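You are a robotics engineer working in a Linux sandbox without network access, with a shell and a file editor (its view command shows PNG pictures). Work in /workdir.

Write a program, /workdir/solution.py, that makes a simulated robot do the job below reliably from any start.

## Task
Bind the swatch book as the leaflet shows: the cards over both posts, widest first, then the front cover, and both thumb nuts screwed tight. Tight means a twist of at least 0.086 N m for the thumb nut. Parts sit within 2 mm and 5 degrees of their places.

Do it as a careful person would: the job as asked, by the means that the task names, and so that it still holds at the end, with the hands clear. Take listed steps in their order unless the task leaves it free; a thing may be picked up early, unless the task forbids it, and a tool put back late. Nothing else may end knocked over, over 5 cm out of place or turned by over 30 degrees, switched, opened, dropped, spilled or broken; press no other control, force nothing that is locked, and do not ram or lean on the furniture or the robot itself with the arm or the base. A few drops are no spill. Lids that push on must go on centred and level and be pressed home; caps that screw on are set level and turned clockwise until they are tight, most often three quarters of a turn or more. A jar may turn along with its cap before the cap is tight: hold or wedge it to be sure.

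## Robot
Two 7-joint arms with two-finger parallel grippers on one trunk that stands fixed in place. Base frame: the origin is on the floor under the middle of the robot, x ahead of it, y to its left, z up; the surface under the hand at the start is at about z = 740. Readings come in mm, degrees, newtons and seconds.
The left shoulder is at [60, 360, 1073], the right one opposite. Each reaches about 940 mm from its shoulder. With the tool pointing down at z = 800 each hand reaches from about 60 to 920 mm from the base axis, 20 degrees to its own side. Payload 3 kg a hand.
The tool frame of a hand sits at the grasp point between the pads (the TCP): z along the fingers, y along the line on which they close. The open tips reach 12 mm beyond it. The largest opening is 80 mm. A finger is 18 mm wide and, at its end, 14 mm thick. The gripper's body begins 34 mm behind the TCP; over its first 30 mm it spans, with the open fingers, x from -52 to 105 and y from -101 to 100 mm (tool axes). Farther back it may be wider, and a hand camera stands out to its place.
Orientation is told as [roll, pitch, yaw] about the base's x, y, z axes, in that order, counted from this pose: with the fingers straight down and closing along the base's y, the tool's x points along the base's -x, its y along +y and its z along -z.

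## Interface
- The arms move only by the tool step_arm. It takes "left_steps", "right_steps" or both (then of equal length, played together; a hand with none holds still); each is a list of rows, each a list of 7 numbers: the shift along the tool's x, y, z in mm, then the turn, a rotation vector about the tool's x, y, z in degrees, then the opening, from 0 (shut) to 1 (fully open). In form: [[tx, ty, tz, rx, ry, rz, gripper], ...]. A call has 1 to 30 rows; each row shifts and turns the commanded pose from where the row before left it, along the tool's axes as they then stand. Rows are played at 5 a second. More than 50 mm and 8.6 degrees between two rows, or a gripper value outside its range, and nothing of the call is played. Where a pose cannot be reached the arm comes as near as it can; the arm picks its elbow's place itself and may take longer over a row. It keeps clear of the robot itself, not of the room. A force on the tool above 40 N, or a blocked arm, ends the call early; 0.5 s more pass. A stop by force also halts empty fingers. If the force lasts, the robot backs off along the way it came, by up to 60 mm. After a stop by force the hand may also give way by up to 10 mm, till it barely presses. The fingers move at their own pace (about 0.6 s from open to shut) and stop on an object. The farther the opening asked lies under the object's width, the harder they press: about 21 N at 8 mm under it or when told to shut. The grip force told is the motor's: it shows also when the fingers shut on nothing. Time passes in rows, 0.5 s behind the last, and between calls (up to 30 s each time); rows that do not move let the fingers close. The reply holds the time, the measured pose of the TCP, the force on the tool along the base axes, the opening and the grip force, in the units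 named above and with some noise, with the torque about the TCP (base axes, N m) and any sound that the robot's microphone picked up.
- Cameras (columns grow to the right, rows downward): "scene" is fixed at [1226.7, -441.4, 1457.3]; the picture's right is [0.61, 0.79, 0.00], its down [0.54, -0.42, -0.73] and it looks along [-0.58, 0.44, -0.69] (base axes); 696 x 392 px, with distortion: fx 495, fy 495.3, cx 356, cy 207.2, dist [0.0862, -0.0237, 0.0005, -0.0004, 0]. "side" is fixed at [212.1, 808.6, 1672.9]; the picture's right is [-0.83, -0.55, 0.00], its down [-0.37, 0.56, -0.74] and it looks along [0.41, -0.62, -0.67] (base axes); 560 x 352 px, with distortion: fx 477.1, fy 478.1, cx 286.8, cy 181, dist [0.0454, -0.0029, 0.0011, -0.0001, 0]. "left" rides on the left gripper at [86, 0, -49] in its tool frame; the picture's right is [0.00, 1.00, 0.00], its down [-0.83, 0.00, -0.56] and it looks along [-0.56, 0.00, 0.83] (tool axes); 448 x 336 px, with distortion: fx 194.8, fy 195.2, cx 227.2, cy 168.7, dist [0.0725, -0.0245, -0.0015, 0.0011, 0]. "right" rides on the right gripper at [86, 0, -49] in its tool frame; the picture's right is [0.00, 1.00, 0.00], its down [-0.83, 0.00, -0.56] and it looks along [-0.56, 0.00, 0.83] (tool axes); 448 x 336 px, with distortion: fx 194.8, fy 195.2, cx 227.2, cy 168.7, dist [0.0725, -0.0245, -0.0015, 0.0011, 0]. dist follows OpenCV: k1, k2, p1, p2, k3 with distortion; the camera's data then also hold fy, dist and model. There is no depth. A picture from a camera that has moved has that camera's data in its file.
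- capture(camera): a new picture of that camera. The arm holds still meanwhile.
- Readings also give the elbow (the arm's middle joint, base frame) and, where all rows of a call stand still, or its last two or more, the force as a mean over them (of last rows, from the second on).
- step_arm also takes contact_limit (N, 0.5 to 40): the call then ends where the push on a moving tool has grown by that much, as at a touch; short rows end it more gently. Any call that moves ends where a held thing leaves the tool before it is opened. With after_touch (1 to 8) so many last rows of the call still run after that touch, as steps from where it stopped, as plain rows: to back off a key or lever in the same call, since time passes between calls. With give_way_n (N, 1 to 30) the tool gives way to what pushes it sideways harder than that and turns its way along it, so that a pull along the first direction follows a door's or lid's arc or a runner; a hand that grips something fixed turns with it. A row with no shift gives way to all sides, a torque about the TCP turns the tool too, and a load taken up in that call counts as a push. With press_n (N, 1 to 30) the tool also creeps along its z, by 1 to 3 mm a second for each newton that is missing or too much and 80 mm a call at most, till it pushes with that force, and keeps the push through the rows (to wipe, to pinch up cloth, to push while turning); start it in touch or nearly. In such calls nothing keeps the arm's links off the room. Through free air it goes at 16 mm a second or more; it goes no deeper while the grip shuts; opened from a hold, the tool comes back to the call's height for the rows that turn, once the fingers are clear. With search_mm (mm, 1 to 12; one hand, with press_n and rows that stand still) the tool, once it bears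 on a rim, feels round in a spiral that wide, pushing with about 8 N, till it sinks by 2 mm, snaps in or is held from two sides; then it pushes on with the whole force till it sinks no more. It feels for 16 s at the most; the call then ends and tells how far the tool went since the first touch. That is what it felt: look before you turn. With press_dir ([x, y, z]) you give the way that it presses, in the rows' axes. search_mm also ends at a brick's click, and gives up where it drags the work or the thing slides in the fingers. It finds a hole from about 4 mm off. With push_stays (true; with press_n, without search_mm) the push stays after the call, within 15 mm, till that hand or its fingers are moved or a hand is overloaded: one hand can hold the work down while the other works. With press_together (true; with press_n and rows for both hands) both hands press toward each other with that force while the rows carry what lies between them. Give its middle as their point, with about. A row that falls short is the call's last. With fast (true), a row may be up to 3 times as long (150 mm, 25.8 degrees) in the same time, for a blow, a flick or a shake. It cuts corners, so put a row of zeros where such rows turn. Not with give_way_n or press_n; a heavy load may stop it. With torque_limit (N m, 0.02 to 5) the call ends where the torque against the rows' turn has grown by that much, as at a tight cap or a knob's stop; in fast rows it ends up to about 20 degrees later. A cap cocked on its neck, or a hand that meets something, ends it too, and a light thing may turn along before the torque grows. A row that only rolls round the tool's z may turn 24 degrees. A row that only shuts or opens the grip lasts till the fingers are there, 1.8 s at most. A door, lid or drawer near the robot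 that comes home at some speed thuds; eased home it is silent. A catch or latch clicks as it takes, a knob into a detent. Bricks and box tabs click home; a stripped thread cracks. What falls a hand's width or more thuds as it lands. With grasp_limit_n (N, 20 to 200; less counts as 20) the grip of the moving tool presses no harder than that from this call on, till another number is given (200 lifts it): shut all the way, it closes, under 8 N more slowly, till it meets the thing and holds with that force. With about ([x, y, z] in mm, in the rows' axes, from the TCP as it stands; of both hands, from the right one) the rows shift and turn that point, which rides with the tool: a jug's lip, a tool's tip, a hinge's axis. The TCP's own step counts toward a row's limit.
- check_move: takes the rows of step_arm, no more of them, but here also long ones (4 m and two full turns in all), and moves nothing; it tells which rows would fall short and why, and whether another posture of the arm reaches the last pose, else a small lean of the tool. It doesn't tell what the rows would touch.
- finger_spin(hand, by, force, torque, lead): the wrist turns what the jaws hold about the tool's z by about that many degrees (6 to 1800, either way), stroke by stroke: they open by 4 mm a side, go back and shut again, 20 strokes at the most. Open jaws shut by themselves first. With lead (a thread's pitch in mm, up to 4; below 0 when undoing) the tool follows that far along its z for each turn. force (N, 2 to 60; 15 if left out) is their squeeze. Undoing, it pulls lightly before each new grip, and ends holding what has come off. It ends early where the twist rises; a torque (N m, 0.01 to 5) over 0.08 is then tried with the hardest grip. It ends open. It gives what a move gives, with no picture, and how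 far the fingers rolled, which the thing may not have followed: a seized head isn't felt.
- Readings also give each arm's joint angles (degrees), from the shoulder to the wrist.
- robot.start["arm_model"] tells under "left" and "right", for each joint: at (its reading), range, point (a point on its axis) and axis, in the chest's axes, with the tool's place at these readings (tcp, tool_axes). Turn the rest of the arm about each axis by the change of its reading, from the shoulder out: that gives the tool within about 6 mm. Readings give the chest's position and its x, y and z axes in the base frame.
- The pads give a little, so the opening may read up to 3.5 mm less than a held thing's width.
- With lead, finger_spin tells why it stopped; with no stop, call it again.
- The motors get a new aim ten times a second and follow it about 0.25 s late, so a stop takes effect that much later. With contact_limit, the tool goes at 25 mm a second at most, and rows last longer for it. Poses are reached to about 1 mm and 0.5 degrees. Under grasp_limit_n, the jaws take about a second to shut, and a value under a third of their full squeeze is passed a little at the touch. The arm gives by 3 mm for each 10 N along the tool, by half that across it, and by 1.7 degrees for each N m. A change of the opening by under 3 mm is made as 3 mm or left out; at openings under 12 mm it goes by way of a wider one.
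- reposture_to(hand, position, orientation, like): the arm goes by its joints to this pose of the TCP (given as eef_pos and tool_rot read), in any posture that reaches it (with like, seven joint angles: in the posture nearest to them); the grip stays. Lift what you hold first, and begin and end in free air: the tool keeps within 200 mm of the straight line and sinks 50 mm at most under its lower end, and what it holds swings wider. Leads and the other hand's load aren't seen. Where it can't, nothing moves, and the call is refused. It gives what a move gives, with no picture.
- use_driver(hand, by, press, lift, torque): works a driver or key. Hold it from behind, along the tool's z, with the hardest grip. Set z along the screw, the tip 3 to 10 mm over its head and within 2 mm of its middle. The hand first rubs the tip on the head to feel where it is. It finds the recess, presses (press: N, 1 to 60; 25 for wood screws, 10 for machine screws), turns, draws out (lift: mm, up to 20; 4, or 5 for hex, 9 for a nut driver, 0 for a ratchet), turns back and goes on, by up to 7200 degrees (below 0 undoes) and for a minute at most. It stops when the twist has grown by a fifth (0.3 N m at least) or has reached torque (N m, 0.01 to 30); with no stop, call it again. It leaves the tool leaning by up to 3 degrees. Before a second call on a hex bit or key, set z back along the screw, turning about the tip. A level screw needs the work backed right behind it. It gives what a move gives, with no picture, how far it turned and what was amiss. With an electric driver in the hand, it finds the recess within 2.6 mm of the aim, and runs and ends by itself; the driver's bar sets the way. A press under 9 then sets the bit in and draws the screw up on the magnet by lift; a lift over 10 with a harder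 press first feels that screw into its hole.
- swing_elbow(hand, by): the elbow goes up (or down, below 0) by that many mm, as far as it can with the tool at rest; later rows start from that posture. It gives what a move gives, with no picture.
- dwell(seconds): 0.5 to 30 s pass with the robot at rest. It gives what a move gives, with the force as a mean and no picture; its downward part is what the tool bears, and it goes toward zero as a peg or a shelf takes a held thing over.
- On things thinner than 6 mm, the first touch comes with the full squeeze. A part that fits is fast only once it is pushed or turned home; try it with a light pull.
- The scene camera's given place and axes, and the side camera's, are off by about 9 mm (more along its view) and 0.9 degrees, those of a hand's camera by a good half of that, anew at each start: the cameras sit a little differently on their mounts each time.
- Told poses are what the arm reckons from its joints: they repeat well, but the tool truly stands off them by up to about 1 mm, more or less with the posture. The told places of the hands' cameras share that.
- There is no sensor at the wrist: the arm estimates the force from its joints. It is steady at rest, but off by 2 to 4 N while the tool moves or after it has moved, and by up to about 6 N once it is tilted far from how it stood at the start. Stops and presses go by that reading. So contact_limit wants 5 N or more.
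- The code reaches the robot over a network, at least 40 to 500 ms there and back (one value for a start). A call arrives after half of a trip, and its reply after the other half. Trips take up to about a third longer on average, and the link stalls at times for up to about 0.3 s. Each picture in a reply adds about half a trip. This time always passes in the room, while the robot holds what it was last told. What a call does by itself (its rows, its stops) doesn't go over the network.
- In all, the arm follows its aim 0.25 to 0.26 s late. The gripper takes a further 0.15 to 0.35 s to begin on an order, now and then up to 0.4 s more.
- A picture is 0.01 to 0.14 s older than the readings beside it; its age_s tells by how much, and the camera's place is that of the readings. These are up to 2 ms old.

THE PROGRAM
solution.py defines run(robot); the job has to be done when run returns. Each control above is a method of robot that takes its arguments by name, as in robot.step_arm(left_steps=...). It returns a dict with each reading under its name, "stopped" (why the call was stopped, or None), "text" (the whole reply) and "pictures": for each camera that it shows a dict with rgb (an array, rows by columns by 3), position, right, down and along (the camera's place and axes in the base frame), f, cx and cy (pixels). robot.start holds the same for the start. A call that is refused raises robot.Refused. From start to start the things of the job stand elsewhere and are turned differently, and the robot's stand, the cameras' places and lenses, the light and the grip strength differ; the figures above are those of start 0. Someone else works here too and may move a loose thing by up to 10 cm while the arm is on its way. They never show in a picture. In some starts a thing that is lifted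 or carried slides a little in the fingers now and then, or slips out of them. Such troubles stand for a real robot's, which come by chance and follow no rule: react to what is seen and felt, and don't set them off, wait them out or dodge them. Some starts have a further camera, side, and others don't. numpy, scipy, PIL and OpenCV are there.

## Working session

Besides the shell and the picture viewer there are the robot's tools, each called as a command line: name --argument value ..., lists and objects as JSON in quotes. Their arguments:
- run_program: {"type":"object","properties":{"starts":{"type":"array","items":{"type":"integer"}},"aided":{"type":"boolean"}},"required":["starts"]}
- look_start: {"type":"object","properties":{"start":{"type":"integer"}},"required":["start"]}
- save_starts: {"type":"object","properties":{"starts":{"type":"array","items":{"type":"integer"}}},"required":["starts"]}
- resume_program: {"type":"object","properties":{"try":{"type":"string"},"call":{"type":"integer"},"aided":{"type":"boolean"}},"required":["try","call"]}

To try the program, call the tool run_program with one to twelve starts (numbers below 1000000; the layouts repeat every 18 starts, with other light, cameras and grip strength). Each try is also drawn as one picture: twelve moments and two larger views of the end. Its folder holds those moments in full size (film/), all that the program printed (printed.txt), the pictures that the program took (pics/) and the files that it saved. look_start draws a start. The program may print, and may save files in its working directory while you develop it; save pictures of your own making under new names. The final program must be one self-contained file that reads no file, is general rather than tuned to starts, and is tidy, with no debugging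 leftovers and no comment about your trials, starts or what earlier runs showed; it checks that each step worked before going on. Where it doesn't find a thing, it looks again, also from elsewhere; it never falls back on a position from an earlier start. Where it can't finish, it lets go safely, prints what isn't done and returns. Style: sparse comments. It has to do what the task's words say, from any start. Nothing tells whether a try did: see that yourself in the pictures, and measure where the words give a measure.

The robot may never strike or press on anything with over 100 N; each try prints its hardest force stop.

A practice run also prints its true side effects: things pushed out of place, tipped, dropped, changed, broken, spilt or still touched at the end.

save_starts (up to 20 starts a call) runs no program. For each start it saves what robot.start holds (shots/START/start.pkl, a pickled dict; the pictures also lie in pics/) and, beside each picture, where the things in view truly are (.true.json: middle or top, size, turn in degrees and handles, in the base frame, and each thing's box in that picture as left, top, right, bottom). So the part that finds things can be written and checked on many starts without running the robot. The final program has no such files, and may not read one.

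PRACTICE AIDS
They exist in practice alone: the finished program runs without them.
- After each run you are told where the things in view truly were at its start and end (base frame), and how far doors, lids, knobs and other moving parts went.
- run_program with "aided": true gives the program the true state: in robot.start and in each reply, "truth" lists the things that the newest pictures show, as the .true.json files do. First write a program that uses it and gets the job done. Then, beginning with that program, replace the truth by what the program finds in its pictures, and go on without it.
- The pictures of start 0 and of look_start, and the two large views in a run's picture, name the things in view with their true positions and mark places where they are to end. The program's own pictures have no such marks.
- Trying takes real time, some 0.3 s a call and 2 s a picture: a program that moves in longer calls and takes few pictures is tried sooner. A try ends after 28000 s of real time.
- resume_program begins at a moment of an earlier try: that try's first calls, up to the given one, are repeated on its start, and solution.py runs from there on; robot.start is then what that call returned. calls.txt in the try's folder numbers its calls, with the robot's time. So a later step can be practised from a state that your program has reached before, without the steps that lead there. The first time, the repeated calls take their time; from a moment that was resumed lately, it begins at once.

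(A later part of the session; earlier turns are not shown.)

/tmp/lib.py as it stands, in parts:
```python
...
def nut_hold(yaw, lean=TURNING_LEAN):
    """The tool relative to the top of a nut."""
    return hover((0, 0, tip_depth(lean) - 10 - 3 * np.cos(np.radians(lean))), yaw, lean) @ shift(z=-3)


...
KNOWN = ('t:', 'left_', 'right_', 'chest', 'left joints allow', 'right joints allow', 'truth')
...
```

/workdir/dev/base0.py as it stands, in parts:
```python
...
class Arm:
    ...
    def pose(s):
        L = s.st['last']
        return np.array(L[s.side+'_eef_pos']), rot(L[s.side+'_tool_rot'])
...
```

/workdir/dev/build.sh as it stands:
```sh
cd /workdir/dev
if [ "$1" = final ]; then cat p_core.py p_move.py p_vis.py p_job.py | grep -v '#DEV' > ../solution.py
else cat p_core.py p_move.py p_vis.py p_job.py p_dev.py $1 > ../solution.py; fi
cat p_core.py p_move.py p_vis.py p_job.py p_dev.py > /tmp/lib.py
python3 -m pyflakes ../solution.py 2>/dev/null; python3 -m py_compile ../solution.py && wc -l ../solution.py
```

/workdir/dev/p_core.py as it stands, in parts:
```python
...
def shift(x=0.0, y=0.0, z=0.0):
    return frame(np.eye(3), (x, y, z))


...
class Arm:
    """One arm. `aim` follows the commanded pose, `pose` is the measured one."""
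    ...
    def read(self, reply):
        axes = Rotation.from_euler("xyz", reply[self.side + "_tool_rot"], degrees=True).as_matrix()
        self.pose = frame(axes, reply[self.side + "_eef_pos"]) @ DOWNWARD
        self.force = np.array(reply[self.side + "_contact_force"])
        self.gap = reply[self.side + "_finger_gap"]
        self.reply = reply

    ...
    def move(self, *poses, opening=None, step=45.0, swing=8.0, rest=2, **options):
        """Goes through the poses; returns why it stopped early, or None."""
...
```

```bash
cd /workdir; sed -n 331,700p dev/p_job.py; cat dev/p_dev.py dev/p_fault.py
```

```text
                        self.follow_book(arm)
                    continue
                arm.release()
                arm.rise(35)
                card.pose = self.over_posts(arm, width, len(self.stack) * THICKNESS)
                if not (refind(arm.look(), card) and self.seated(arm, card)):
                    continue
            card.pose = self.over_posts(arm, width, len(self.stack) * THICKNESS)
            self.cards.remove(card)
            self.stack.append(card)
            return
        raise Trouble("it did not go over the posts")

    def pick(self, arm, part, pose, opening):
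        self.bring(arm, shift(z=45) @ pose, opening)
        arm.settle(shift(z=18) @ pose)
        arm.move(shift(z=-18) @ arm.aim, step=3, contact_limit=9)
        if arm.pose[2, 3] > pose[2, 3] + 3:
            raise Trouble("something is in the way of the fingers")
        arm.grasp(part)

    # ------------------------------------------------------------ nuts

    def plan_nut(self, nut, post):
        """The arm and its hold on the nut, so that it reaches the post too."""
        ground = self.ground(nut)
        ends = fingertips(NUT_WIDTH, NUT_WIDTH + 40).reshape(-1, 3)

        def further_cost(option):
            arm, hold = option
            cost = 0.0
            for pose in (nut.pose @ hold, shift(*post + 8 * UP) @ hold):
                tips, palm = apply(pose, ends), apply(pose, PALM)
                cost += (arm.strain(pose) + 10 * max(0.0, (ground(tips, 2) - tips[:, 2]).max())
                         + 4 * max(0.0, (ground(palm, 8) + 2 - palm[:, 2]).max()))
            return cost
        options = [(0.02 * norm(post - arm.shoulder) + 0.03 * abs(yaw) + 0.1 * abs(lean - TURNING_LEAN),
                    (arm, nut_hold(arm.bearing(post) + yaw, lean)))
                   for arm in self.arms for yaw in range(-120, 121, 15) for lean in (TURNING_LEAN, -8, 0, 15, 28)]
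        cost, option = cheapest(options, further_cost)
        log('plan nut', round(cost, 1), option[0].side, fmt(option[1] @ DOWNWARD))  #DEV
        return option if cost < IMPOSSIBLE else None

    def reach_nut(self, post):
        """Finds a loose nut and measures its place; returns it with the arm and the hold for it."""
        for _ in range(10):
            if not self.nuts:
                self.take_stock(self.overview())
                continue
            nut = min(self.nuts, key=lambda nut: apart(nut.pose, shift(*post)))
            self.nuts.remove(nut)
            plan = self.plan_nut(nut, post)
            if plan is None:
                continue
            arm, guess = plan[0], nut.pose[:3, 3]
            seen = []
            self.note(seen, spot_nuts(self.look_down(arm, guess, 110), guess, 160), 14)
            if not seen:
                continue
            nut = min(seen, key=lambda other: apart(other.pose, nut.pose))
            self.note(seen, self.nuts, 14)
            self.nuts = seen
            top = fit_nut(self.side_views(arm, nut.pose[:3, 3]), nut.pose[:3, 3], 6, (0, -6, 8, 20))
            if top is None:
                self.nuts.remove(nut)
                continue
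            nut.pose = shift(*top)
            plan = self.plan_nut(nut, post)
            if plan and plan[0] is arm:
                return nut, *plan
        raise Trouble("no loose nut was found within reach")

    def held_nut(self, arm):
        """Measures how deep the nut sits in the fingers; returns its top."""
        guess = (arm.pose @ inverse(arm.hold))[:3, 3]
        top = fit_nut([arm.look()], guess, 0.15, (0, -4, -8, 3), 0.42)
        if arm.gap < NUT_WIDTH - 5.5:
            raise Trouble("the nut slipped")
        if top is not None:
            arm.hold = shift(z=guess[2] - top[2]) @ arm.hold
        return (arm.pose @ inverse(arm.hold))[:3, 3]

    def seat_nut(self, arm, height):
        """Feels for the post until the held nut has sunk to that height, and lets go: a seated nut would lift the book."""
        for radius in (3, 5):
            if self.held_nut(arm)[2] > height + 2:
                arm.move(rest=3, press_n=5, search_mm=radius, press_dir=(-arm.pose[2, :3]).tolist())
                arm.aim = arm.pose
            else:
                break
        arm.release()
        arm.rise(25)

    def set_nut(self, turner, post):
        nut, arm, hold = self.reach_nut(post)
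        seat = shift(*apply(arm.book @ inverse(turner.book), post) + (NUT_HEIGHT - NUT_SINK) * UP)
        self.pick(arm, nut, nut.pose @ hold, NUT_WIDTH + 12)
        arm.rise(max(seat[2, 3] + 19 - nut.pose[2, 3], 5))
        arm.go(*arm.route(shift(z=19) @ seat @ arm.hold, arm.aim[2, 3]))
        self.held_nut(arm)
        arm.settle(shift(z=10) @ seat @ arm.hold)
        arm.move(shift(z=-10.5) @ arm.aim, step=1.5, contact_limit=6)
        self.seat_nut(arm, seat[2, 3])
        self.nuts.remove(nut)

    def stroke(self, arm, top, firm, feel):
        """A quarter turn clockwise; tells whether the pads were felt to ride over the knurling."""
        def at(angle, press=0.0):
            return shift(*top - press * UP) @ nut_hold(arm.bearing(top) + angle)
        arm.move(opening=0 if firm else NUT_WIDTH - 4, rest=5 if firm else 2, grasp_limit_n=SQUEEZE)
        if not NUT_WIDTH - 3.5 < arm.gap < NUT_WIDTH + 3:
            arm.move(opening=NUT_WIDTH + 12, rest=3)
            raise Trouble("the nut is not between the fingers")
        arc, gaps, lag = [at(angle, 1.0) for angle in np.linspace(37.5, -45, 12)], [], arm.pose - arm.aim
        for piece in [arc[:7], *([pose] for pose in arc[7:])] if feel else [arc]:
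            arm.move(*piece, rest=0)
            gaps.append(arm.gap)
        arm.aim = shift(*np.clip(0.2 * (lag + arm.pose - arm.aim)[:2, 3], -0.25, 0.25)) @ arm.aim
        arm.move(arm.aim, arm.aim, arm.aim, at(0), at(45), opening=NUT_WIDTH + 12, fast=True, swing=16, rest=0)
        log('stroke', firm, gaps, round(np.ptp(gaps), 2))  #DEV
        changes = np.diff(gaps)
        return np.ptp(gaps) > 0.15 and min(changes[changes > 0].sum(), -changes[changes < 0].sum()) > 0.15

    def turn_nut(self, arm, top, lowest):
        """Turns the nut lightly till the pads slip on it, then firmly till they slip again; tells whether they did."""
        start = shift(*top) @ nut_hold(arm.bearing(top) + 45)
        self.bring(arm, shift(z=25) @ start, NUT_WIDTH + 12)
        arm.settle(start)
        slips = 0
        for count in range(18):
            now = np.r_[top[:2], max(lowest, top[2] - count * PITCH / 4)]
            slips = slips + 1 if self.stroke(arm, now, firm=slips > 0, feel=now[2] < lowest + 0.8) else 0
            if slips == 3:
                break
        arm.rise(25)
        return slips == 3

    def fasten_nut(self, end):
        arm = min(self.arms, key=lambda arm: norm(holes(self.book, BACK_WIDTH)[end] - arm.shoulder))
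        tight = False
        for _ in range(7):
            post = holes(arm.book, BACK_WIDTH, POST_HEIGHT)[end]
            seated, lowest = post[2] + NUT_HEIGHT - NUT_SINK, self.stack[-1].pose[2, 3] + NUT_HEIGHT
            views = self.side_views(arm, post + 4 * UP)
            top = fit_nut(views, post, 6, (8, 4, 12))
            if top is None:
                tip, share = fit_brass(views, post - UP, POST_SHAPE, (6, 6, 3))
                log('post', post, tip, round(share, 2))  #DEV
                if share > 0.38:
                    self.set_nut(arm, np.r_[tip[:2], post[2]])
                else:
                    self.follow_book(arm)
            elif top[2] > seated + 2.4:
                self.pick(arm, Part(shift(*top), NUT_WIDTH, NUT_WIDTH), shift(*top) @ nut_hold(arm.bearing(top)), 32)
                self.seat_nut(arm, seated)
            elif tight and top[2] < lowest + 1.6:
                return
            else:
                top[:2] += np.clip((post - top)[:2], -0.4, 0.4)
                tight = self.turn_nut(arm, top, lowest)
        raise Trouble("the nut did not get tight")

    # ------------------------------------------------------------ the whole

    def attempt(self, step, *details):
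        """Tries a step several times; returns the last trouble if it never worked."""
        for _ in range(6):
            try:
                log('==', step.__name__, details)  #DEV
                return step(*details)
            except (Trouble, self.arms[0].robot.Refused) as trouble:
                last = trouble
                log('TROUBLE', trouble); print('trouble', step.__name__, details, str(trouble)[:150])  #DEV
                self.let_go()
        return last

    def bind(self):
        steps = [("finding the back cover", self.find_book)]
        steps += [(f"the {width} mm card", self.bind_card, width) for width in WIDTHS[:-1]]
        steps += [("the front cover", self.bind_card, WIDTHS[-1]),
                  ("the first thumb nut", self.fasten_nut, 0), ("the second thumb nut", self.fasten_nut, 1)]
        for index, (_, *step) in enumerate(steps):
            trouble = self.attempt(*step)
            if trouble:
                print(f"Not done: {', '.join(name for name, *_ in steps[index:])} ({trouble}).")
                break
        else:
            print("The swatch book is bound.")
        for arm in self.arms:
            arm.park()


def run(robot):
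    try: return Binder(robot).bind()  #DEV
    finally: dump(robot)  #DEV
    Binder(robot).bind()
import pickle, time
np.set_printoptions(suppress=True, linewidth=200, precision=2)
KNOWN = ('t:', 'left_', 'right_', 'chest', 'left joints allow', 'right joints allow', 'truth')
LOG, DATA = [], []
def log(*a): LOG.append(' '.join(str(x) for x in a))
def fmt(p): return f"[{p[0,3]:.1f} {p[1,3]:.1f} {p[2,3]:.1f} h{heading(p):.1f} r{np.degrees(np.arcsin(p[2,1])):.1f} p{np.degrees(np.arcsin(-p[2,0])):.1f}]"
def log_move(a, goal, options):
    L = a.reply; h = a.side
    extra = [l for l in L['text'].split('\n') if not l.startswith(KNOWN)]
    log('   .', h[0], L['t'], L[h+'_eef_pos'], L[h+'_tool_rot'], 'e', (a.pose-goal)[:3, 3].round(1), 'F', L[h+'_contact_force'], 'g', L[h+'_finger_gap'], L[h+'_grasp_force'], *extra)
def keep(a, reply):
    import sys
    f = sys._getframe(2)
    while f.f_code.co_name in ('look_from', '<listcomp>', '<genexpr>'): f = f.f_back
    DATA.append(dict(tag=f.f_code.co_name, side=a.side, pose=a.pose, gap=a.gap, pic=reply['pictures'][a.side], truth=reply.get('truth'), cal=(a.mount, a.balance, a.book)))
    log('#', len(DATA)-1, DATA[-1]['tag'])
def dump(robot):
    open('log.txt', 'w').write('\n'.join(LOG)+'\n'); pickle.dump((robot.start, DATA), open('data.pkl', 'wb'))
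_go = Arm.go; _drops = {}; _rng = np.random.default_rng(int(time.time()))
MAX_CARD, MAX_NUT = 1, 2
def _faulty(self, *poses, **o):
    if self.load and len(poses) > 4:
        key = (self.load.width, _end[0])
        if _drops.get(key, 0) < (MAX_NUT if self.load.width == NUT_WIDTH else MAX_CARD):
            _drops[key] = _drops.get(key, 0) + 1
            path = [self.aim, *poses]
            rows = [r for a, b in zip(path, poses) for r in self.rows(a, b, 20, 4) if norm(r) > 1]
            n = int(_rng.integers(2, len(rows) + 1)); n = min(n, 30)
            rows = [[*map(float, r), (self.opening if i < n - 2 else self.load.width + 5) / 80] for i, r in enumerate(rows[:n])]
            self.read(self.robot.step_arm(**{self.side + '_steps': rows})); self.aim = self.pose
            self.move(shift(z=15) @ self.aim, opening=self.load.width + 5); self.move(opening=self.load.width - 8, rest=3)
            t = [t for t in self.robot.capture(camera=self.side).get('truth', []) if abs(t['size'][1] - self.load.width) < 1.5]
            t = sorted(t, key=lambda t: norm((t['centre'] - self.pose[:3, 3])[:2]))
            raise Trouble(f'INJECTED {[(x["centre"], x["yaw"], x["tilt"]) for x in t[:1]]}')
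    return _go(self, *poses, **o)
Arm.go = _faulty
_end = [None]
class _Done(Exception): pass
def _skip(self, *a): raise _Done
Binder.turn_nut = _skip
_fasten = Binder.fasten_nut
def fasten_nut(self, end):
    _end[0] = end
    try: _fasten(self, end)
    except _Done: pass
Binder.fasten_nut = fasten_nut
```

View /workdir/start0/pics/000_scene.png

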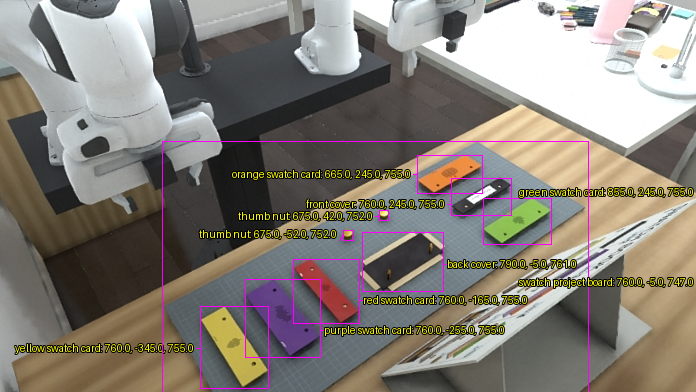

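```bash
cd /workdir; sh dev/build.sh; ls runs | tail -30; cat dev/t_run.py dev/show.py; nproc; free -g
```

```text
1143 ../solution.py
002_start0
003_start7
004_start3
005_start3
006_start3
007_start3
008_start3
009_start3
010_start0
010_start1
010_start2
010_start5
010_start6
010_start9
011_start3
012_start0
012_start3
013_start1
013_start2
013_start9
import sys; sys.path.insert(0,'/tmp')
from lib import *
import copy
def load(run):
    st,D=pickle.load(open(f'/workdir/runs/{run}/data.pkl','rb'))
    class A: pass
    for d in D:
        a=A(); a.pose=d['pose']; a.gap=d['gap']; a.mount,a.balance,a.book=d['cal']; d['view']=View(a,d['pic'])
    return st,D
def near(d,p,kind):
    ts=[t for t in d['truth'] or [] if any(k in t['name'] for k in kind)]
    return min(ts,key=lambda t:norm((t['centre']-p)[:2])) if ts else None
import sys, cv2, numpy as np, pickle
# cols scale run:idx,idx run:tag
cols, sc = int(sys.argv[1]), float(sys.argv[2]); ims = []
for a in sys.argv[3:]:
    r, ids = a.split(':'); D = pickle.load(open(f'/workdir/runs/{r}/data.pkl', 'rb'))[1]
    for k in ids.split(','):
        for i in ([int(k)] if k.lstrip('-').isdigit() else [j for j, d in enumerate(D) if d['tag'] == k]):
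            im = np.ascontiguousarray(D[i]['pic']['rgb'][..., ::-1]); im = cv2.resize(im, (int(448*sc), int(336*sc)), interpolation=cv2.INTER_CUBIC if sc > 1 else cv2.INTER_AREA)
            cv2.putText(im, f'{r[9:]}:{i} {D[i]["tag"]}', (3, 14), 0, .5, (255, 0, 255), 1); ims.append(im)
while len(ims) % cols: ims.append(np.zeros_like(ims[0]))
cv2.imwrite('/tmp/m.png', np.vstack([np.hstack(ims[i:i+cols]) for i in range(0, len(ims), cols)]))
2
               total        used        free      shared  buff/cache   available
Mem:               3           0           3           0           0           3
Swap:              0           0           0
```

run_program --starts '[19,20,22,23,25,27]' --aided true

```text
start 19: the program ran to its end; ended at 1048 s after 500 calls; force stops 0; side effects: none; picture: runs/014_start19/film.png
truly, at the start (base frame, mm): purple swatch card middle [760.0, -155.0, 755.0], turned 0.0 degrees; orange swatch card middle [665.0, 345.0, 755.0], turned -90.0 degrees; green swatch card middle [855.0, 345.0, 755.0], turned -90.0 degrees; yellow swatch card middle [760.0, -245.0, 755.0], turned 0.0 degrees; red swatch card middle [760.0, -65.0, 755.0], turned 0.0 degrees; front cover middle [760.0, 345.0, 755.0], turned -90.0 degrees; thumb nut middle [667.0, 128.0, 752.0], turned 95.0 degrees; thumb nut middle [664.0, 49.0, 752.0], turned 69.0 degrees; swatch project board middle [760.0, 95.0, 747.0], turned -90.0 degrees; back cover middle [790.0, 95.0, 761.0], turned -90.0 degrees
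truly, at the end (base frame, mm): purple swatch card middle [793.0, 95.0, 751.0], turned -90.0 degrees; orange swatch card middle [796.0, 94.0, 754.0], turned -90.0 degrees; green swatch card middle [798.0, 95.0, 757.0], turned -90.0 degrees; yellow swatch card middle [800.0, 95.0, 760.0], turned -90.0 degrees; red swatch card middle [803.0, 94.0, 763.0], turned -90.0 degrees; front cover middle [806.0, 95.0, 766.0], turned -90.0 degrees; thumb nut middle [810.0, 146.0, 774.0], turned 70.0 degrees; thumb nut middle [810.0, 42.0, 774.0], turned 40.0 degrees
The swatch book is bound.

start 20: the program ran to its end; ended at 7612 s after 4940 calls; force stops 0; side effects: none; picture: runs/014_start20/film.png
truly, at the start (base frame, mm): purple swatch card middle [710.0, -355.0, 755.0], turned 0.0 degrees; orange swatch card middle [615.0, 145.0, 755.0], turned -90.0 degrees; green swatch card middle [805.0, 145.0, 755.0], turned -90.0 degrees; yellow swatch card middle [710.0, -445.0, 755.0], turned 0.0 degrees; red swatch card middle [710.0, -265.0, 755.0], turned 0.0 degrees; front cover middle [710.0, 145.0, 755.0], turned -90.0 degrees; thumb nut middle [625.0, -58.0, 752.0], turned -90.0 degrees; thumb nut middle [612.0, -128.0, 752.0], turned 70.0 degrees; swatch project board middle [710.0, -105.0, 747.0], turned -90.0 degrees; back cover middle [740.0, -105.0, 761.0], turned -90.0 degrees
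truly, at the end (base frame, mm): purple swatch card middle [746.0, -113.0, 751.0], turned -91.0 degrees; orange swatch card middle [749.0, -113.0, 754.0], turned -91.0 degrees; green swatch card middle [751.0, -113.0, 757.0], turned -91.0 degrees; yellow swatch card middle [754.0, -112.0, 760.0], turned -91.0 degrees; red swatch card middle [756.0, -112.0, 763.0], turned -90.0 degrees; front cover middle [759.0, -112.0, 766.0], turned -91.0 degrees; thumb nut middle [764.0, -61.0, 774.0], turned 152.0 degrees; thumb nut middle [753.0, -45.0, 777.0], turned 48.0 degrees; swatch project board middle [714.0, -112.0, 747.0], turned -90.0 degrees; back cover middle [744.0, -113.0, 761.0], turned -90.0 degrees
trouble fasten_nut (0,) the nut did not get tight
trouble fasten_nut (0,) the nut did not get tight
trouble fasten_nut (0,) the nut did not get tight
trouble fasten_nut (0,) the nut did not get tight
trouble fasten_nut (0,) the right arm was stopped: stopped in row 1 (right hand): the force on the tool changed by as much as was asked; the commanded pose now lies on the ro
trouble fasten_nut (0,) no loose nut was found within reach
Not done: the first thumb nut, the second thumb nut (no loose nut was found within reach).

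start 22: the program ran to its end; ended at 910 s after 500 calls; force stops 0; side effects: none; picture: runs/014_start22/film.png
truly, at the start (base frame, mm): purple swatch card middle [710.0, -255.0, 755.0], turned 0.0 degrees; orange swatch card middle [615.0, 245.0, 755.0], turned -90.0 degrees; green swatch card middle [805.0, 245.0, 755.0], turned -90.0 degrees; yellow swatch card middle [710.0, -345.0, 755.0], turned 0.0 degrees; red swatch card middle [710.0, -165.0, 755.0], turned 0.0 degrees; front cover middle [710.0, 245.0, 755.0], turned -90.0 degrees; thumb nut middle [625.0, 42.0, 752.0], turned -90.0 degrees; thumb nut middle [638.0, -42.0, 752.0], turned 125.0 degrees; swatch project board middle [710.0, -5.0, 747.0], turned -90.0 degrees
truly, at the end (base frame, mm): purple swatch card middle [743.0, -6.0, 751.0], turned -90.0 degrees; orange swatch card middle [745.0, -5.0, 754.0], turned -90.0 degrees; green swatch card middle [748.0, -6.0, 757.0], turned -90.0 degrees; yellow swatch card middle [750.0, -5.0, 760.0], turned -90.0 degrees; red swatch card middle [752.0, -5.0, 763.0], turned -90.0 degrees; front cover middle [755.0, -5.0, 766.0], turned -90.0 degrees; thumb nut middle [760.0, 46.0, 774.0], turned -126.0 degrees; thumb nut middle [759.0, -58.0, 774.0], turned 85.0 degrees
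The swatch book is bound.

start 23: the program ran to its end; ended at 980 s after 487 calls; force stops 0; side effects: none; picture: runs/014_start23/film.png
truly, at the start (base frame, mm): purple swatch card middle [710.0, -205.0, 755.0], turned 0.0 degrees; orange swatch card middle [615.0, 295.0, 755.0], turned -90.0 degrees; green swatch card middle [805.0, 295.0, 755.0], turned -90.0 degrees; yellow swatch card middle [710.0, -295.0, 755.0], turned 0.0 degrees; red swatch card middle [710.0, -115.0, 755.0], turned 0.0 degrees; front cover middle [710.0, 295.0, 755.0], turned -90.0 degrees; thumb nut middle [644.0, 94.0, 752.0], turned 60.0 degrees; thumb nut middle [633.0, 11.0, 752.0], turned -152.0 degrees; swatch project board middle [710.0, 45.0, 747.0], turned -90.0 degrees; back cover middle [740.0, 45.0, 761.0], turned -90.0 degrees
truly, at the end (base frame, mm): purple swatch card middle [742.0, 44.0, 751.0], turned -90.0 degrees; orange swatch card middle [746.0, 45.0, 754.0], turned -90.0 degrees; green swatch card middle [748.0, 45.0, 757.0], turned -90.0 degrees; yellow swatch card middle [750.0, 45.0, 760.0], turned -89.0 degrees; red swatch card middle [753.0, 45.0, 763.0], turned -89.0 degrees; front cover middle [756.0, 45.0, 766.0], turned -89.0 degrees; thumb nut middle [760.0, 96.0, 774.0], turned 26.0 degrees; thumb nut middle [760.0, -8.0, 774.0], turned 172.0 degrees
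The swatch book is bound.

start 25: the program ran to its end; ended at 854 s after 486 calls; force stops 0; side effects: none; picture: runs/014_start25/film.png
truly, at the start (base frame, mm): purple swatch card middle [710.0, -155.0, 755.0], turned 0.0 degrees; orange swatch card middle [615.0, 345.0, 755.0], turned -90.0 degrees; green swatch card middle [805.0, 345.0, 755.0], turned -90.0 degrees; yellow swatch card middle [710.0, -245.0, 755.0], turned 0.0 degrees; red swatch card middle [710.0, -65.0, 755.0], turned 0.0 degrees; front cover middle [710.0, 345.0, 755.0], turned -90.0 degrees; thumb nut middle [625.0, 142.0, 752.0], turned -90.0 degrees; thumb nut middle [608.0, 56.0, 752.0], turned -13.0 degrees; swatch project board middle [710.0, 95.0, 747.0], turned -90.0 degrees; back cover middle [740.0, 95.0, 761.0], turned -90.0 degrees
truly, at the end (base frame, mm): purple swatch card middle [743.0, 94.0, 751.0], turned -90.0 degrees; orange swatch card middle [745.0, 94.0, 754.0], turned -90.0 degrees; green swatch card middle [748.0, 94.0, 757.0], turned -90.0 degrees; yellow swatch card middle [750.0, 94.0, 760.0], turned -90.0 degrees; red swatch card middle [753.0, 94.0, 763.0], turned -90.0 degrees; front cover middle [756.0, 94.0, 766.0], turned -90.0 degrees; thumb nut middle [760.0, 146.0, 774.0], turned -126.0 degrees; thumb nut middle [759.0, 42.0, 774.0], turned -53.0 degrees; swatch project board middle [710.0, 95.0, 747.0], turned -90.0 degrees
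The swatch book is bound.

start 27: the program ran to its end; ended at 903 s after 493 calls; force stops 0; side effects: none; picture: runs/014_start27/film.png
truly, at the start (base frame, mm): purple swatch card middle [760.0, -305.0, 755.0], turned 0.0 degrees; orange swatch card middle [665.0, 195.0, 755.0], turned -90.0 degrees; green swatch card middle [855.0, 195.0, 755.0], turned -90.0 degrees; yellow swatch card middle [760.0, -395.0, 755.0], turned 0.0 degrees; red swatch card middle [760.0, -215.0, 755.0], turned 0.0 degrees; front cover middle [760.0, 195.0, 755.0], turned -90.0 degrees; thumb nut middle [675.0, -8.0, 752.0], turned -90.0 degrees; thumb nut middle [678.0, -71.0, 752.0], turned 41.0 degrees; swatch project board middle [760.0, -55.0, 747.0], turned -90.0 degrees
truly, at the end (base frame, mm): purple swatch card middle [793.0, -56.0, 751.0], turned -90.0 degrees; orange swatch card middle [796.0, -56.0, 754.0], turned -90.0 degrees; green swatch card middle [799.0, -56.0, 757.0], turned -90.0 degrees; yellow swatch card middle [801.0, -56.0, 760.0], turned -90.0 degrees; red swatch card middle [803.0, -55.0, 763.0], turned -90.0 degrees; front cover middle [806.0, -55.0, 766.0], turned -90.0 degrees; thumb nut middle [810.0, -108.0, 774.0], turned -144.0 degrees; thumb nut middle [811.0, -4.0, 774.0], turned 17.0 degrees
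The swatch book is bound.
```

```bash
cd /workdir; cp solution.py dev/sol_v2.py; grep -v '^   \.' runs/014_start20/log.txt | grep -n 'fasten_nut' | head; grep -v '^   \.' runs/014_start20/log.txt | sed -n '/fasten_nut/,$p' | head -70 | cut -c1-170
```

```text
111:== fasten_nut (0,)
253:== fasten_nut (0,)
402:== fasten_nut (0,)
551:== fasten_nut (0,)
700:== fasten_nut (0,)
812:== fasten_nut (0,)
== fasten_nut (0,)
# 40 side_views
# 41 side_views
nut [761.06 -54.6  783.17] 0.09
post [760.64 -54.11 776.  ] [760.08 -54.07 775.78] 0.64
plan nut 18.0 right [0.0 0.0 2.2 h23.6 r0.0 p-0.0]
# 42 look_down
# 43 side_views
# 44 side_views
nut [625.45 -59.2  758.17] 0.76
plan nut 18.0 right [0.0 0.0 2.2 h23.6 r0.0 p-0.0]
# 45 held_nut
nut [760.45 -54.11 802.61] 0.88
# 46 held_nut
nut [760.51 -54.03 783.64] 0.88
# 47 side_views
# 48 side_views
nut [760.86 -54.32 783.47] 0.84
stroke False [19.4] 0.0
stroke False [19.0] 0.0
stroke False [19.0] 0.0
stroke False [19.0] 0.0
stroke False [19.0] 0.0
stroke False [19.0] 0.0
stroke False [19.0] 0.0
stroke False [19.0] 0.0
stroke False [19.0] 0.0
stroke False [19.0] 0.0
stroke False [19.0] 0.0
stroke False [19.0] 0.0
stroke False [19.0] 0.0
stroke False [19.0] 0.0
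stroke False [19.0] 0.0
stroke False [19.0] 0.0
stroke False [19.0, 19.0, 19.0, 19.0, 19.0, 19.0] 0.0
stroke False [19.0, 19.0, 19.0, 19.0, 19.0, 19.0] 0.0
# 49 side_views
# 50 side_views
nut [761.1  -54.85 780.3 ] 0.83
stroke False [19.0, 19.0, 19.0, 19.0, 19.0, 19.0] 0.0
stroke False [19.0, 19.0, 19.0, 19.0, 19.0, 19.0] 0.0
stroke False [19.0, 19.0, 19.0, 19.0, 19.0, 19.0] 0.0
stroke False [19.0, 19.0, 19.0, 19.0, 19.0, 19.0] 0.0
stroke False [19.0, 19.0, 19.0, 19.0, 19.0, 19.0] 0.0
stroke False [19.0, 19.0, 19.0, 19.0, 19.0, 19.0] 0.0
stroke False [19.4, 19.4, 19.0, 19.4, 19.4, 19.4] 0.4
stroke True [19.0, 19.0, 19.0, 19.0, 19.0, 19.0] 0.0
stroke False [19.4, 19.0, 19.4, 19.4, 19.4, 19.0] 0.4
stroke True [19.0, 19.0, 19.0, 19.0, 19.0, 19.0] 0.0
stroke False [19.4, 19.0, 19.4, 19.4, 19.4, 19.0] 0.4
stroke True [19.0, 19.0, 19.0, 19.0, 19.0, 19.0] 0.0
stroke False [19.4, 19.0, 19.4, 19.7, 19.4, 19.0] 0.7
stroke True [19.0, 19.0, 19.0, 19.0, 19.0, 19.0] 0.0
stroke False [19.4, 19.0, 19.4, 19.7, 19.4, 19.0] 0.7
stroke True [19.0, 19.0, 19.0, 19.0, 19.0, 19.0] 0.0
stroke False [19.4, 19.0, 19.4, 19.4, 19.4, 19.0] 0.4
stroke True [19.0, 19.0, 19.0, 19.0, 19.0, 19.0] 0.0
# 51 side_views
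# 52 side_views
nut [761.6 -55.5 779.4] 0.82
stroke False [19.4, 19.0, 19.4, 19.4, 19.4, 19.0] 0.4
stroke True [19.0, 19.0, 19.0, 19.0, 19.0, 19.0] 0.0
stroke False [19.4, 19.0, 19.4, 19.4, 19.4, 19.4] 0.4
stroke True [19.0, 19.0, 19.0, 19.0, 19.0, 19.0] 0.0
stroke False [19.7, 19.4, 19.0, 19.4, 19.4, 19.4] 0.7
stroke True [19.0, 19.0, 19.0, 19.0, 19.0, 19.0] 0.0
stroke False [19.4, 19.4, 19.0, 19.4, 19.4, 19.4] 0.4
stroke True [19.0, 19.0, 19.0, 19.0, 19.0, 19.0] 0.0
stroke False [19.4, 19.4, 19.0, 19.4, 19.7, 19.4] 0.7
stroke True [19.0, 19.0, 19.0, 19.0, 19.0, 19.0] 0.0
```

```bash
cd /workdir; grep -n 'stroke' runs/014_start20/log.txt | sed -n '23,27p'; L=$(grep -n 'stroke' runs/014_start20/log.txt | sed -n '26p' | cut -d: -f1); sed -n "$L,$((L+20))p" runs/014_start20/log.txt | cut -c1-190; for s in 19 22 23 25 27; do echo $s; grep -B1 'stroke True' runs/014_start$s/log.txt | cut -c1-150 | head -4; grep 'stroke' runs/014_start$s/log.txt | grep -B2 'True' ; done
```

```text
379:stroke False [19.0, 19.0, 19.0, 19.0, 19.0, 19.0] 0.0
388:stroke False [19.0, 19.0, 19.0, 19.0, 19.0, 19.0] 0.0
397:stroke False [19.4, 19.4, 19.0, 19.4, 19.4, 19.4] 0.4
406:stroke True [19.0, 19.0, 19.0, 19.0, 19.0, 19.0] 0.0
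415:stroke False [19.4, 19.0, 19.4, 19.4, 19.4, 19.0] 0.4
stroke True [19.0, 19.0, 19.0, 19.0, 19.0, 19.0] 0.0
   . r 555.1 [760.4, -56.2, 783.9] [-0.4, -15.4, 68.7] e [-0.  -1.  -0.2] F [-3.1, 1.8, 0.4] g 19.0 13.3
   . r 557.2 [759.3, -55.3, 783.4] [-0.6, -15.9, 16.0] e [-0.6 -0.6  0.3] F [-4.3, 2.4, 2.9] g 19.4 13.3
   . r 558.1 [759.6, -55.0, 783.5] [-0.6, -16.3, 8.6] e [-0.3 -0.4  0.4] F [-3.7, 1.6, 2.2] g 19.0 13.3
   . r 559.1 [760.1, -54.7, 783.4] [-0.4, -16.4, 1.0] e [ 0.2 -0.2  0.3] F [-0.6, 3.0, 3.3] g 19.4 14.0
   . r 560.0 [759.7, -54.5, 783.2] [-0.5, -16.2, -6.3] e [-0.2 -0.1  0.1] F [-4.2, 2.5, 5.2] g 19.4 14.6
   . r 560.9 [759.7, -53.9, 783.6] [-0.3, -16.1, -14.1] e [-0.2  0.3  0.5] F [-4.1, 3.0, 2.9] g 19.4 13.9
   . r 561.8 [759.4, -53.5, 783.6] [-0.3, -16.5, -21.4] e [-0.5  0.6  0.5] F [-4.0, 4.7, 2.9] g 19.0 13.8
   . r 565.7 [760.4, -56.7, 783.9] [-0.6, -15.2, 68.8] e [-0.  -1.5 -0.2] F [-1.5, 1.7, 0.5] g 32.0 0.0
stroke False [19.4, 19.0, 19.4, 19.4, 19.4, 19.0] 0.4
   . r 567.8 [760.2, -56.4, 783.8] [-0.5, -15.2, 68.7] e [-0.2 -1.2 -0.3] F [-2.1, 1.3, 0.9] g 19.0 26.8
   . r 570.1 [759.4, -55.0, 783.2] [-0.5, -16.1, 15.9] e [-0.5 -0.3  0.1] F [-4.6, 3.6, 2.7] g 19.0 27.1
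   . r 571.0 [759.4, -54.9, 783.6] [-0.5, -16.3, 8.6] e [-0.5 -0.3  0.5] F [-5.0, 3.2, 4.0] g 19.0 27.2
   . r 571.9 [760.5, -54.5, 783.8] [-0.4, -16.4, 1.0] e [ 0.6 -0.   0.7] F [-0.7, 3.4, 2.9] g 19.0 26.8
   . r 572.8 [759.2, -54.4, 783.6] [-0.4, -16.2, -6.2] e [-0.7 -0.   0.5] F [-2.7, 3.4, 5.0] g 19.0 26.8
   . r 573.7 [759.7, -54.3, 783.6] [-0.2, -16.2, -14.0] e [-0.2 -0.1  0.5] F [-4.1, 3.5, 3.2] g 19.0 27.3
   . r 574.6 [759.4, -53.9, 783.8] [-0.6, -16.4, -21.3] e [-0.5  0.2  0.7] F [-2.2, 4.0, 3.6] g 19.0 27.5
   . r 578.2 [760.6, -55.8, 783.5] [-0.5, -15.3, 68.7] e [ 0.2 -0.6 -0.6] F [-0.6, 1.4, 0.1] g 32.0 0.0
stroke True [19.0, 19.0, 19.0, 19.0, 19.0, 19.0] 0.0
   . r 579.7 [760.6, -55.5, 783.4] [-0.4, -15.4, 68.5] e [ 0.2 -0.3 -0.7] F [-1.5, 2.5, 0.7] g 19.0 13.4
   . r 581.8 [759.6, -55.3, 783.6] [-0.7, -16.1, 16.2] e [-0.3 -0.6  0.5] F [-4.6, 2.1, 1.4] g 19.4 14.3
19
   . l 645.0 [809.5, 146.8, 783.5] [-0.1, -15.9, 28.9] e [ 0.1  0.7 -0.6] F [0.4, -1.2, 0.7] g 31.9 0.0
stroke True [19.1, 19.1, 19.1, 19.4, 19.4, 19.1] 0.3
--
   . l 659.0 [808.9, 145.7, 783.6] [-0.2, -15.8, 29.3] e [-0.5 -0.4 -0.5] F [0.7, 1.7, 0.1] g 31.9 0.1
stroke False [19.1, 19.1, 19.1, 19.1, 19.1, 19.1] 0.0
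stroke False [19.1, 19.4, 19.4, 19.4, 19.1, 19.4] 0.3
stroke True [19.1, 19.1, 19.1, 19.4, 19.4, 19.1] 0.3
stroke True [19.4, 19.1, 19.1, 19.1, 19.4, 19.1] 0.3
--
stroke False [19.1, 19.1, 19.1, 19.1, 19.1, 19.1] 0.0
stroke False [19.4, 19.4, 19.4, 19.1, 19.4, 19.4] 0.3
stroke True [19.1, 19.1, 19.4, 19.4, 19.1, 19.1] 0.3
stroke True [19.1, 19.1, 19.4, 19.4, 19.1, 19.1] 0.3
22
   . l 550.5 [758.5, 46.1, 783.8] [-0.2, -15.6, 21.4] e [-0.3 -0.3 -0.3] F [1.7, 0.7, 0.3] g 32.0 0.1
stroke True [19.2, 19.2, 18.9, 18.9, 19.2, 19.2] 0.3
--
   . l 561.9 [758.4, 46.1, 784.3] [-0.3, -15.7, 21.1] e [-0.4 -0.3  0.2] F [1.4, -1.1, 0.9] g 32.3 0.2
stroke False [18.9, 18.9, 18.9, 18.9, 18.9, 18.9] 0.0
stroke False [19.2, 18.9, 18.9, 19.2, 19.2, 19.2] 0.3
stroke True [19.2, 19.2, 18.9, 18.9, 19.2, 19.2] 0.3
stroke True [19.2, 19.2, 18.9, 18.9, 19.2, 19.2] 0.3
--
stroke False [18.9, 18.9, 18.9, 18.9, 18.9, 18.9] 0.0
stroke False [18.9, 19.2, 19.2, 19.2, 18.9, 18.9] 0.3
stroke True [18.9, 18.9, 19.2, 19.2, 18.9, 18.9] 0.3
stroke True [18.9, 18.9, 19.2, 19.2, 18.9, 18.9] 0.3
23
   . l 595.2 [759.2, 96.9, 783.7] [-0.2, -15.9, 24.7] e [ 0.2  0.6 -0.4] F [1.1, 0.4, -0.4] g 32.2 0.1
stroke True [19.2, 19.2, 19.0, 19.0, 19.0, 19.2] 0.2
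--
   . l 608.7 [758.9, 95.7, 784.1] [-0.3, -16.0, 24.6] e [-0.1 -0.6  0. ] F [1.0, -0.2, 0.3] g 32.2 0.1
stroke False [19.2, 19.2, 19.2, 19.2, 19.2, 19.2] 0.0
stroke False [19.6, 19.7, 19.5, 19.2, 19.5, 19.7] 0.5
stroke True [19.2, 19.2, 19.0, 19.0, 19.0, 19.2] 0.2
stroke True [19.0, 19.2, 19.0, 19.0, 19.2, 19.2] 0.2
--
stroke False [19.0, 19.0, 19.0, 19.0, 19.0, 19.0] 0.0
stroke False [19.6, 19.5, 19.2, 19.3, 19.6, 19.6] 0.4
stroke True [19.2, 18.9, 19.0, 19.2, 19.0, 18.9] 0.3
stroke True [19.2, 19.0, 19.0, 19.2, 19.2, 19.0] 0.2
25
   . l 523.5 [758.6, 146.1, 783.9] [-0.1, -15.7, 28.2] e [-0.2 -0.6 -0.2] F [2.5, -0.4, 0.6] g 32.1 0.1
stroke True [18.9, 19.2, 19.2, 18.9, 18.9, 19.2] 0.3
--
   . l 534.3 [758.5, 146.7, 784.3] [-0.2, -15.7, 28.3] e [-0.3  0.   0.2] F [0.1, -0.8, -0.3] g 32.1 0.0
stroke False [19.2, 19.2, 19.2, 19.2, 19.2, 19.2] 0.0
stroke False [19.2, 19.2, 19.5, 19.5, 19.2, 19.2] 0.3
stroke True [18.9, 19.2, 19.2, 18.9, 18.9, 19.2] 0.3
stroke True [18.9, 19.2, 19.2, 18.9, 18.9, 19.2] 0.3
--
stroke False [19.2, 19.2, 19.2, 19.2, 19.2, 19.2] 0.0
stroke False [19.5, 19.5, 19.2, 19.5, 19.5, 19.5] 0.3
stroke True [18.9, 18.9, 19.2, 19.2, 18.9, 18.9] 0.3
stroke True [18.9, 18.9, 19.2, 19.2, 18.9, 18.9] 0.3
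27
   . r 523.9 [809.3, -3.7, 784.5] [0.2, -15.8, 70.4] e [-0.4  0.5  0.4] F [0.5, 2.0, -2.3] g 31.9 0.1
stroke True [18.9, 18.9, 18.9, 18.9, 18.9, 18.9] 0.0
--
   . r 558.1 [808.9, -5.1, 783.8] [-0.2, -15.9, 70.3] e [-0.8 -0.9 -0.3] F [0.5, 0.3, -0.1] g 32.1 0.0
stroke False [19.1, 19.1, 19.1, 19.1, 19.1, 19.1] 0.0
stroke False [19.1, 18.9, 18.9, 18.9, 18.9, 19.1] 0.2
stroke True [18.9, 18.9, 18.9, 18.9, 18.9, 18.9] 0.0
stroke False [19.1, 19.1, 19.1, 19.1, 19.1, 19.1] 0.0
stroke False [19.1, 19.4, 19.6, 19.4, 19.1, 19.4] 0.5
stroke True [19.4, 19.1, 18.9, 19.1, 19.4, 19.1] 0.5
stroke True [19.4, 19.1, 18.9, 19.1, 19.4, 19.1] 0.5
--
stroke False [19.1, 19.1, 19.1, 19.1, 19.1, 19.1] 0.0
stroke False [19.4, 19.1, 19.4, 19.6, 19.4, 19.1] 0.5
stroke True [19.4, 19.1, 18.9, 18.9, 19.1, 19.1] 0.5
stroke True [19.4, 19.4, 19.1, 18.9, 19.4, 19.4] 0.5
```

```bash
cd /workdir; for r in 012_start0 012_start3 014_start19 014_start20 014_start22 014_start23 014_start25 014_start27; do echo $r $(grep -B2 'stroke True' runs/$r/log.txt | head -1 | sed 's/.* g //') "| light" $(grep -B2 'stroke False' runs/$r/log.txt | head -1 | sed 's/.* g //') "|" $(grep -v '^   \.' runs/$r/log.txt | grep -A3 'stroke True' | grep '^nut' | head -2 | awk '{print $4,$5}'); done; for r in runs/010_* runs/013_*; do echo $r $(grep -h -o ' g [0-9.]* [0-9.]*' $r/log.txt | awk '{print $3}' | sort -n | tail -1); done
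```

```text
012_start0 | light |
012_start3 | light |
014_start19 19.1 19.9 | light 19.4 15.8 | 779.39] 0.78 779.32] 0.84
014_start20 19.0 26.8 | light 19.4 12.7 | 779.4] 0.82 779.31] 0.91
014_start22 19.2 26.6 | light 18.9 23.3 | 779.66] 0.8 779.29] 0.82
014_start23 19.2 25.5 | light 19.5 10.1 | 779.38] 0.76 779.54] 0.85
014_start25 19.2 23.2 | light 19.5 13.4 | 779.45] 0.81 779.49] 0.91
014_start27 18.9 21.3 | light 19.4 17.5 | 779.35] 0.81 -107.84 779.71]
runs/010_start0
runs/010_start1
runs/010_start2
runs/010_start5
runs/010_start6
runs/010_start9
runs/013_start1 20.7
runs/013_start2 22.6
runs/013_start9 23.3grep: runs/010_start0/log.txt: No such file or directory
grep: runs/010_start1/log.txt: No such file or directory
grep: runs/010_start2/log.txt: No such file or directory
grep: runs/010_start5/log.txt: No such file or directory
grep: runs/010_start6/log.txt: No such file or directory
grep: runs/010_start9/log.txt: No such file or directory
```

```bash
cd /workdir; grep -B10 -m1 'stroke True' runs/014_start25/log.txt | cut -c1-150 | head -4; grep -n -E ' 51[0-9]\.' runs/014_start25/calls.txt | cut -c1-120 | head -12; head -3 runs/014_start25/calls.txt | cut -c1-200
```

```text
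   . l 512.6 [759.0, 147.0, 784.4] [-0.2, -15.8, 28.5] e [0.2 0.3 0.3] F [0.7, 1.5, 1.6] g 32.1 0.1
stroke False [19.2, 19.2, 19.5, 19.5, 19.2, 19.2] 0.3
   . l 514.6 [758.7, 146.0, 784.1] [-0.2, -15.9, 28.0] e [-0.1 -0.7  0. ] F [-0.4, -2.2, 1.4] g 18.9 23.3
   . l 516.6 [758.1, 147.5, 783.1] [-0.3, -15.7, -24.4] e [-0.7  0.1  0. ] F [-2.2, 1.0, -0.1] g 18.9 23.3
289:289 512.6 s step_arm
290:290 514.6 s step_arm
291:291 516.6 s step_arm
292:292 517.3 s step_arm
293:293 518.3 s step_arm
294:294 519.0 s step_arm
295:295 519.8 s step_arm
1 3.0 s step_arm
2 5.4 s step_arm
3 5.4 s capture
```

```bash
cd /workdir; cat > dev/x_torque.py <<'EOF'
def run(robot):
    import pickle
    st = robot.start
    class R: pass
    arm = Arm.__new__(Arm); arm.robot, arm.side = robot, 'left'; arm.read(st); arm.aim = arm.pose; arm.opening = 32
    def nut():
        t = [t for t in robot.capture(camera='left')['truth'] if 'nut' in t['name'] and t['centre'][2] > 765]
        return [(x['centre'], x['yaw']) for x in t]
    print('after light', nut())
    top = np.array([759.0, 146.3, 780.0])
    arm.move(shift(*top) @ nut_hold(0, 0))
    print(arm.pose[:3, 3])
    for tq in (0.086, 0.1, 0.13, 0.16, 0.2, 0.26):
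        r = robot.finger_spin(hand='left', by=90, force=25, torque=tq, lead=0.7)
        print(tq, nut(), r['stopped'], [l for l in r['text'].split('\n') if not l.startswith(KNOWN)])
EOF
sh dev/build.sh x_torque.py
```

```text
1158 ../solution.py
```

resume_program --try "014_start25" --call 289 --aided true

```text
start 25: the program ran to its end; ended at 582 s after 14 calls; force stops 0; side effects: none; picture: runs/015_start25/film.png
truly, at the start (base frame, mm): purple swatch card middle [710.0, -155.0, 755.0], turned 0.0 degrees; orange swatch card middle [615.0, 345.0, 755.0], turned -90.0 degrees; green swatch card middle [805.0, 345.0, 755.0], turned -90.0 degrees; yellow swatch card middle [710.0, -245.0, 755.0], turned 0.0 degrees; red swatch card middle [710.0, -65.0, 755.0], turned 0.0 degrees; front cover middle [710.0, 345.0, 755.0], turned -90.0 degrees; thumb nut middle [625.0, 142.0, 752.0], turned -90.0 degrees; thumb nut middle [608.0, 56.0, 752.0], turned -13.0 degrees; swatch project board middle [710.0, 95.0, 747.0], turned -90.0 degrees; back cover middle [740.0, 95.0, 761.0], turned -90.0 degrees
truly, at the end (base frame, mm): purple swatch card middle [743.0, 94.0, 751.0], turned -90.0 degrees; orange swatch card middle [745.0, 94.0, 754.0], turned -90.0 degrees; green swatch card middle [748.0, 94.0, 757.0], turned -90.0 degrees; yellow swatch card middle [750.0, 94.0, 760.0], turned -90.0 degrees; red swatch card middle [753.0, 94.0, 763.0], turned -90.0 degrees; front cover middle [756.0, 94.0, 766.0], turned -90.0 degrees; thumb nut middle [760.0, 146.0, 774.0], turned -121.0 degrees; thumb nut middle [608.0, 56.0, 752.0], turned -13.0 degrees; back cover middle [740.0, 94.0, 761.0], turned -90.0 degrees; swatch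 project board middle [710.0, 94.0, 747.0], turned -90.0 degrees; swatch book leaflet middle [986.0, 77.0, 873.0], turned -88.0 degrees
after light [([760.0, 146.0, 774.0], -105.0)]
[758.  146.  781.9]
0.086 [([760.0, 146.0, 774.0], -106.0)] the twist at the wrist rose to the torque asked for ['fingers rolled: 1.0', 'strokes: 2', 'stopped: the twist at the wrist rose to the torque asked for']
0.1 [([760.0, 146.0, 774.0], -108.0)] the twist at the wrist rose to the torque asked for ['fingers rolled: 2.0', 'strokes: 2', 'stopped: the twist at the wrist rose to the torque asked for']
0.13 [([760.0, 146.0, 774.0], -113.0)] the twist at the wrist rose to the torque asked for ['fingers rolled: 2.0', 'strokes: 2', 'stopped: the twist at the wrist rose to the torque asked for']
0.16 [([760.0, 146.0, 774.0], -117.0)] the twist at the wrist rose to the torque asked for ['fingers rolled: 2.0', 'strokes: 2', 'stopped: the twist at the wrist rose to the torque asked for']
0.2 [([760.0, 146.0, 774.0], -120.0)] the twist at the wrist rose to the torque asked for ['fingers rolled: 2.0', 'strokes: 2', 'stopped: the twist at the wrist rose to the torque asked for']
0.26 [([760.0, 146.0, 774.0], -121.0)] None ['fingers rolled: 90.0', 'strokes: 2']
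```

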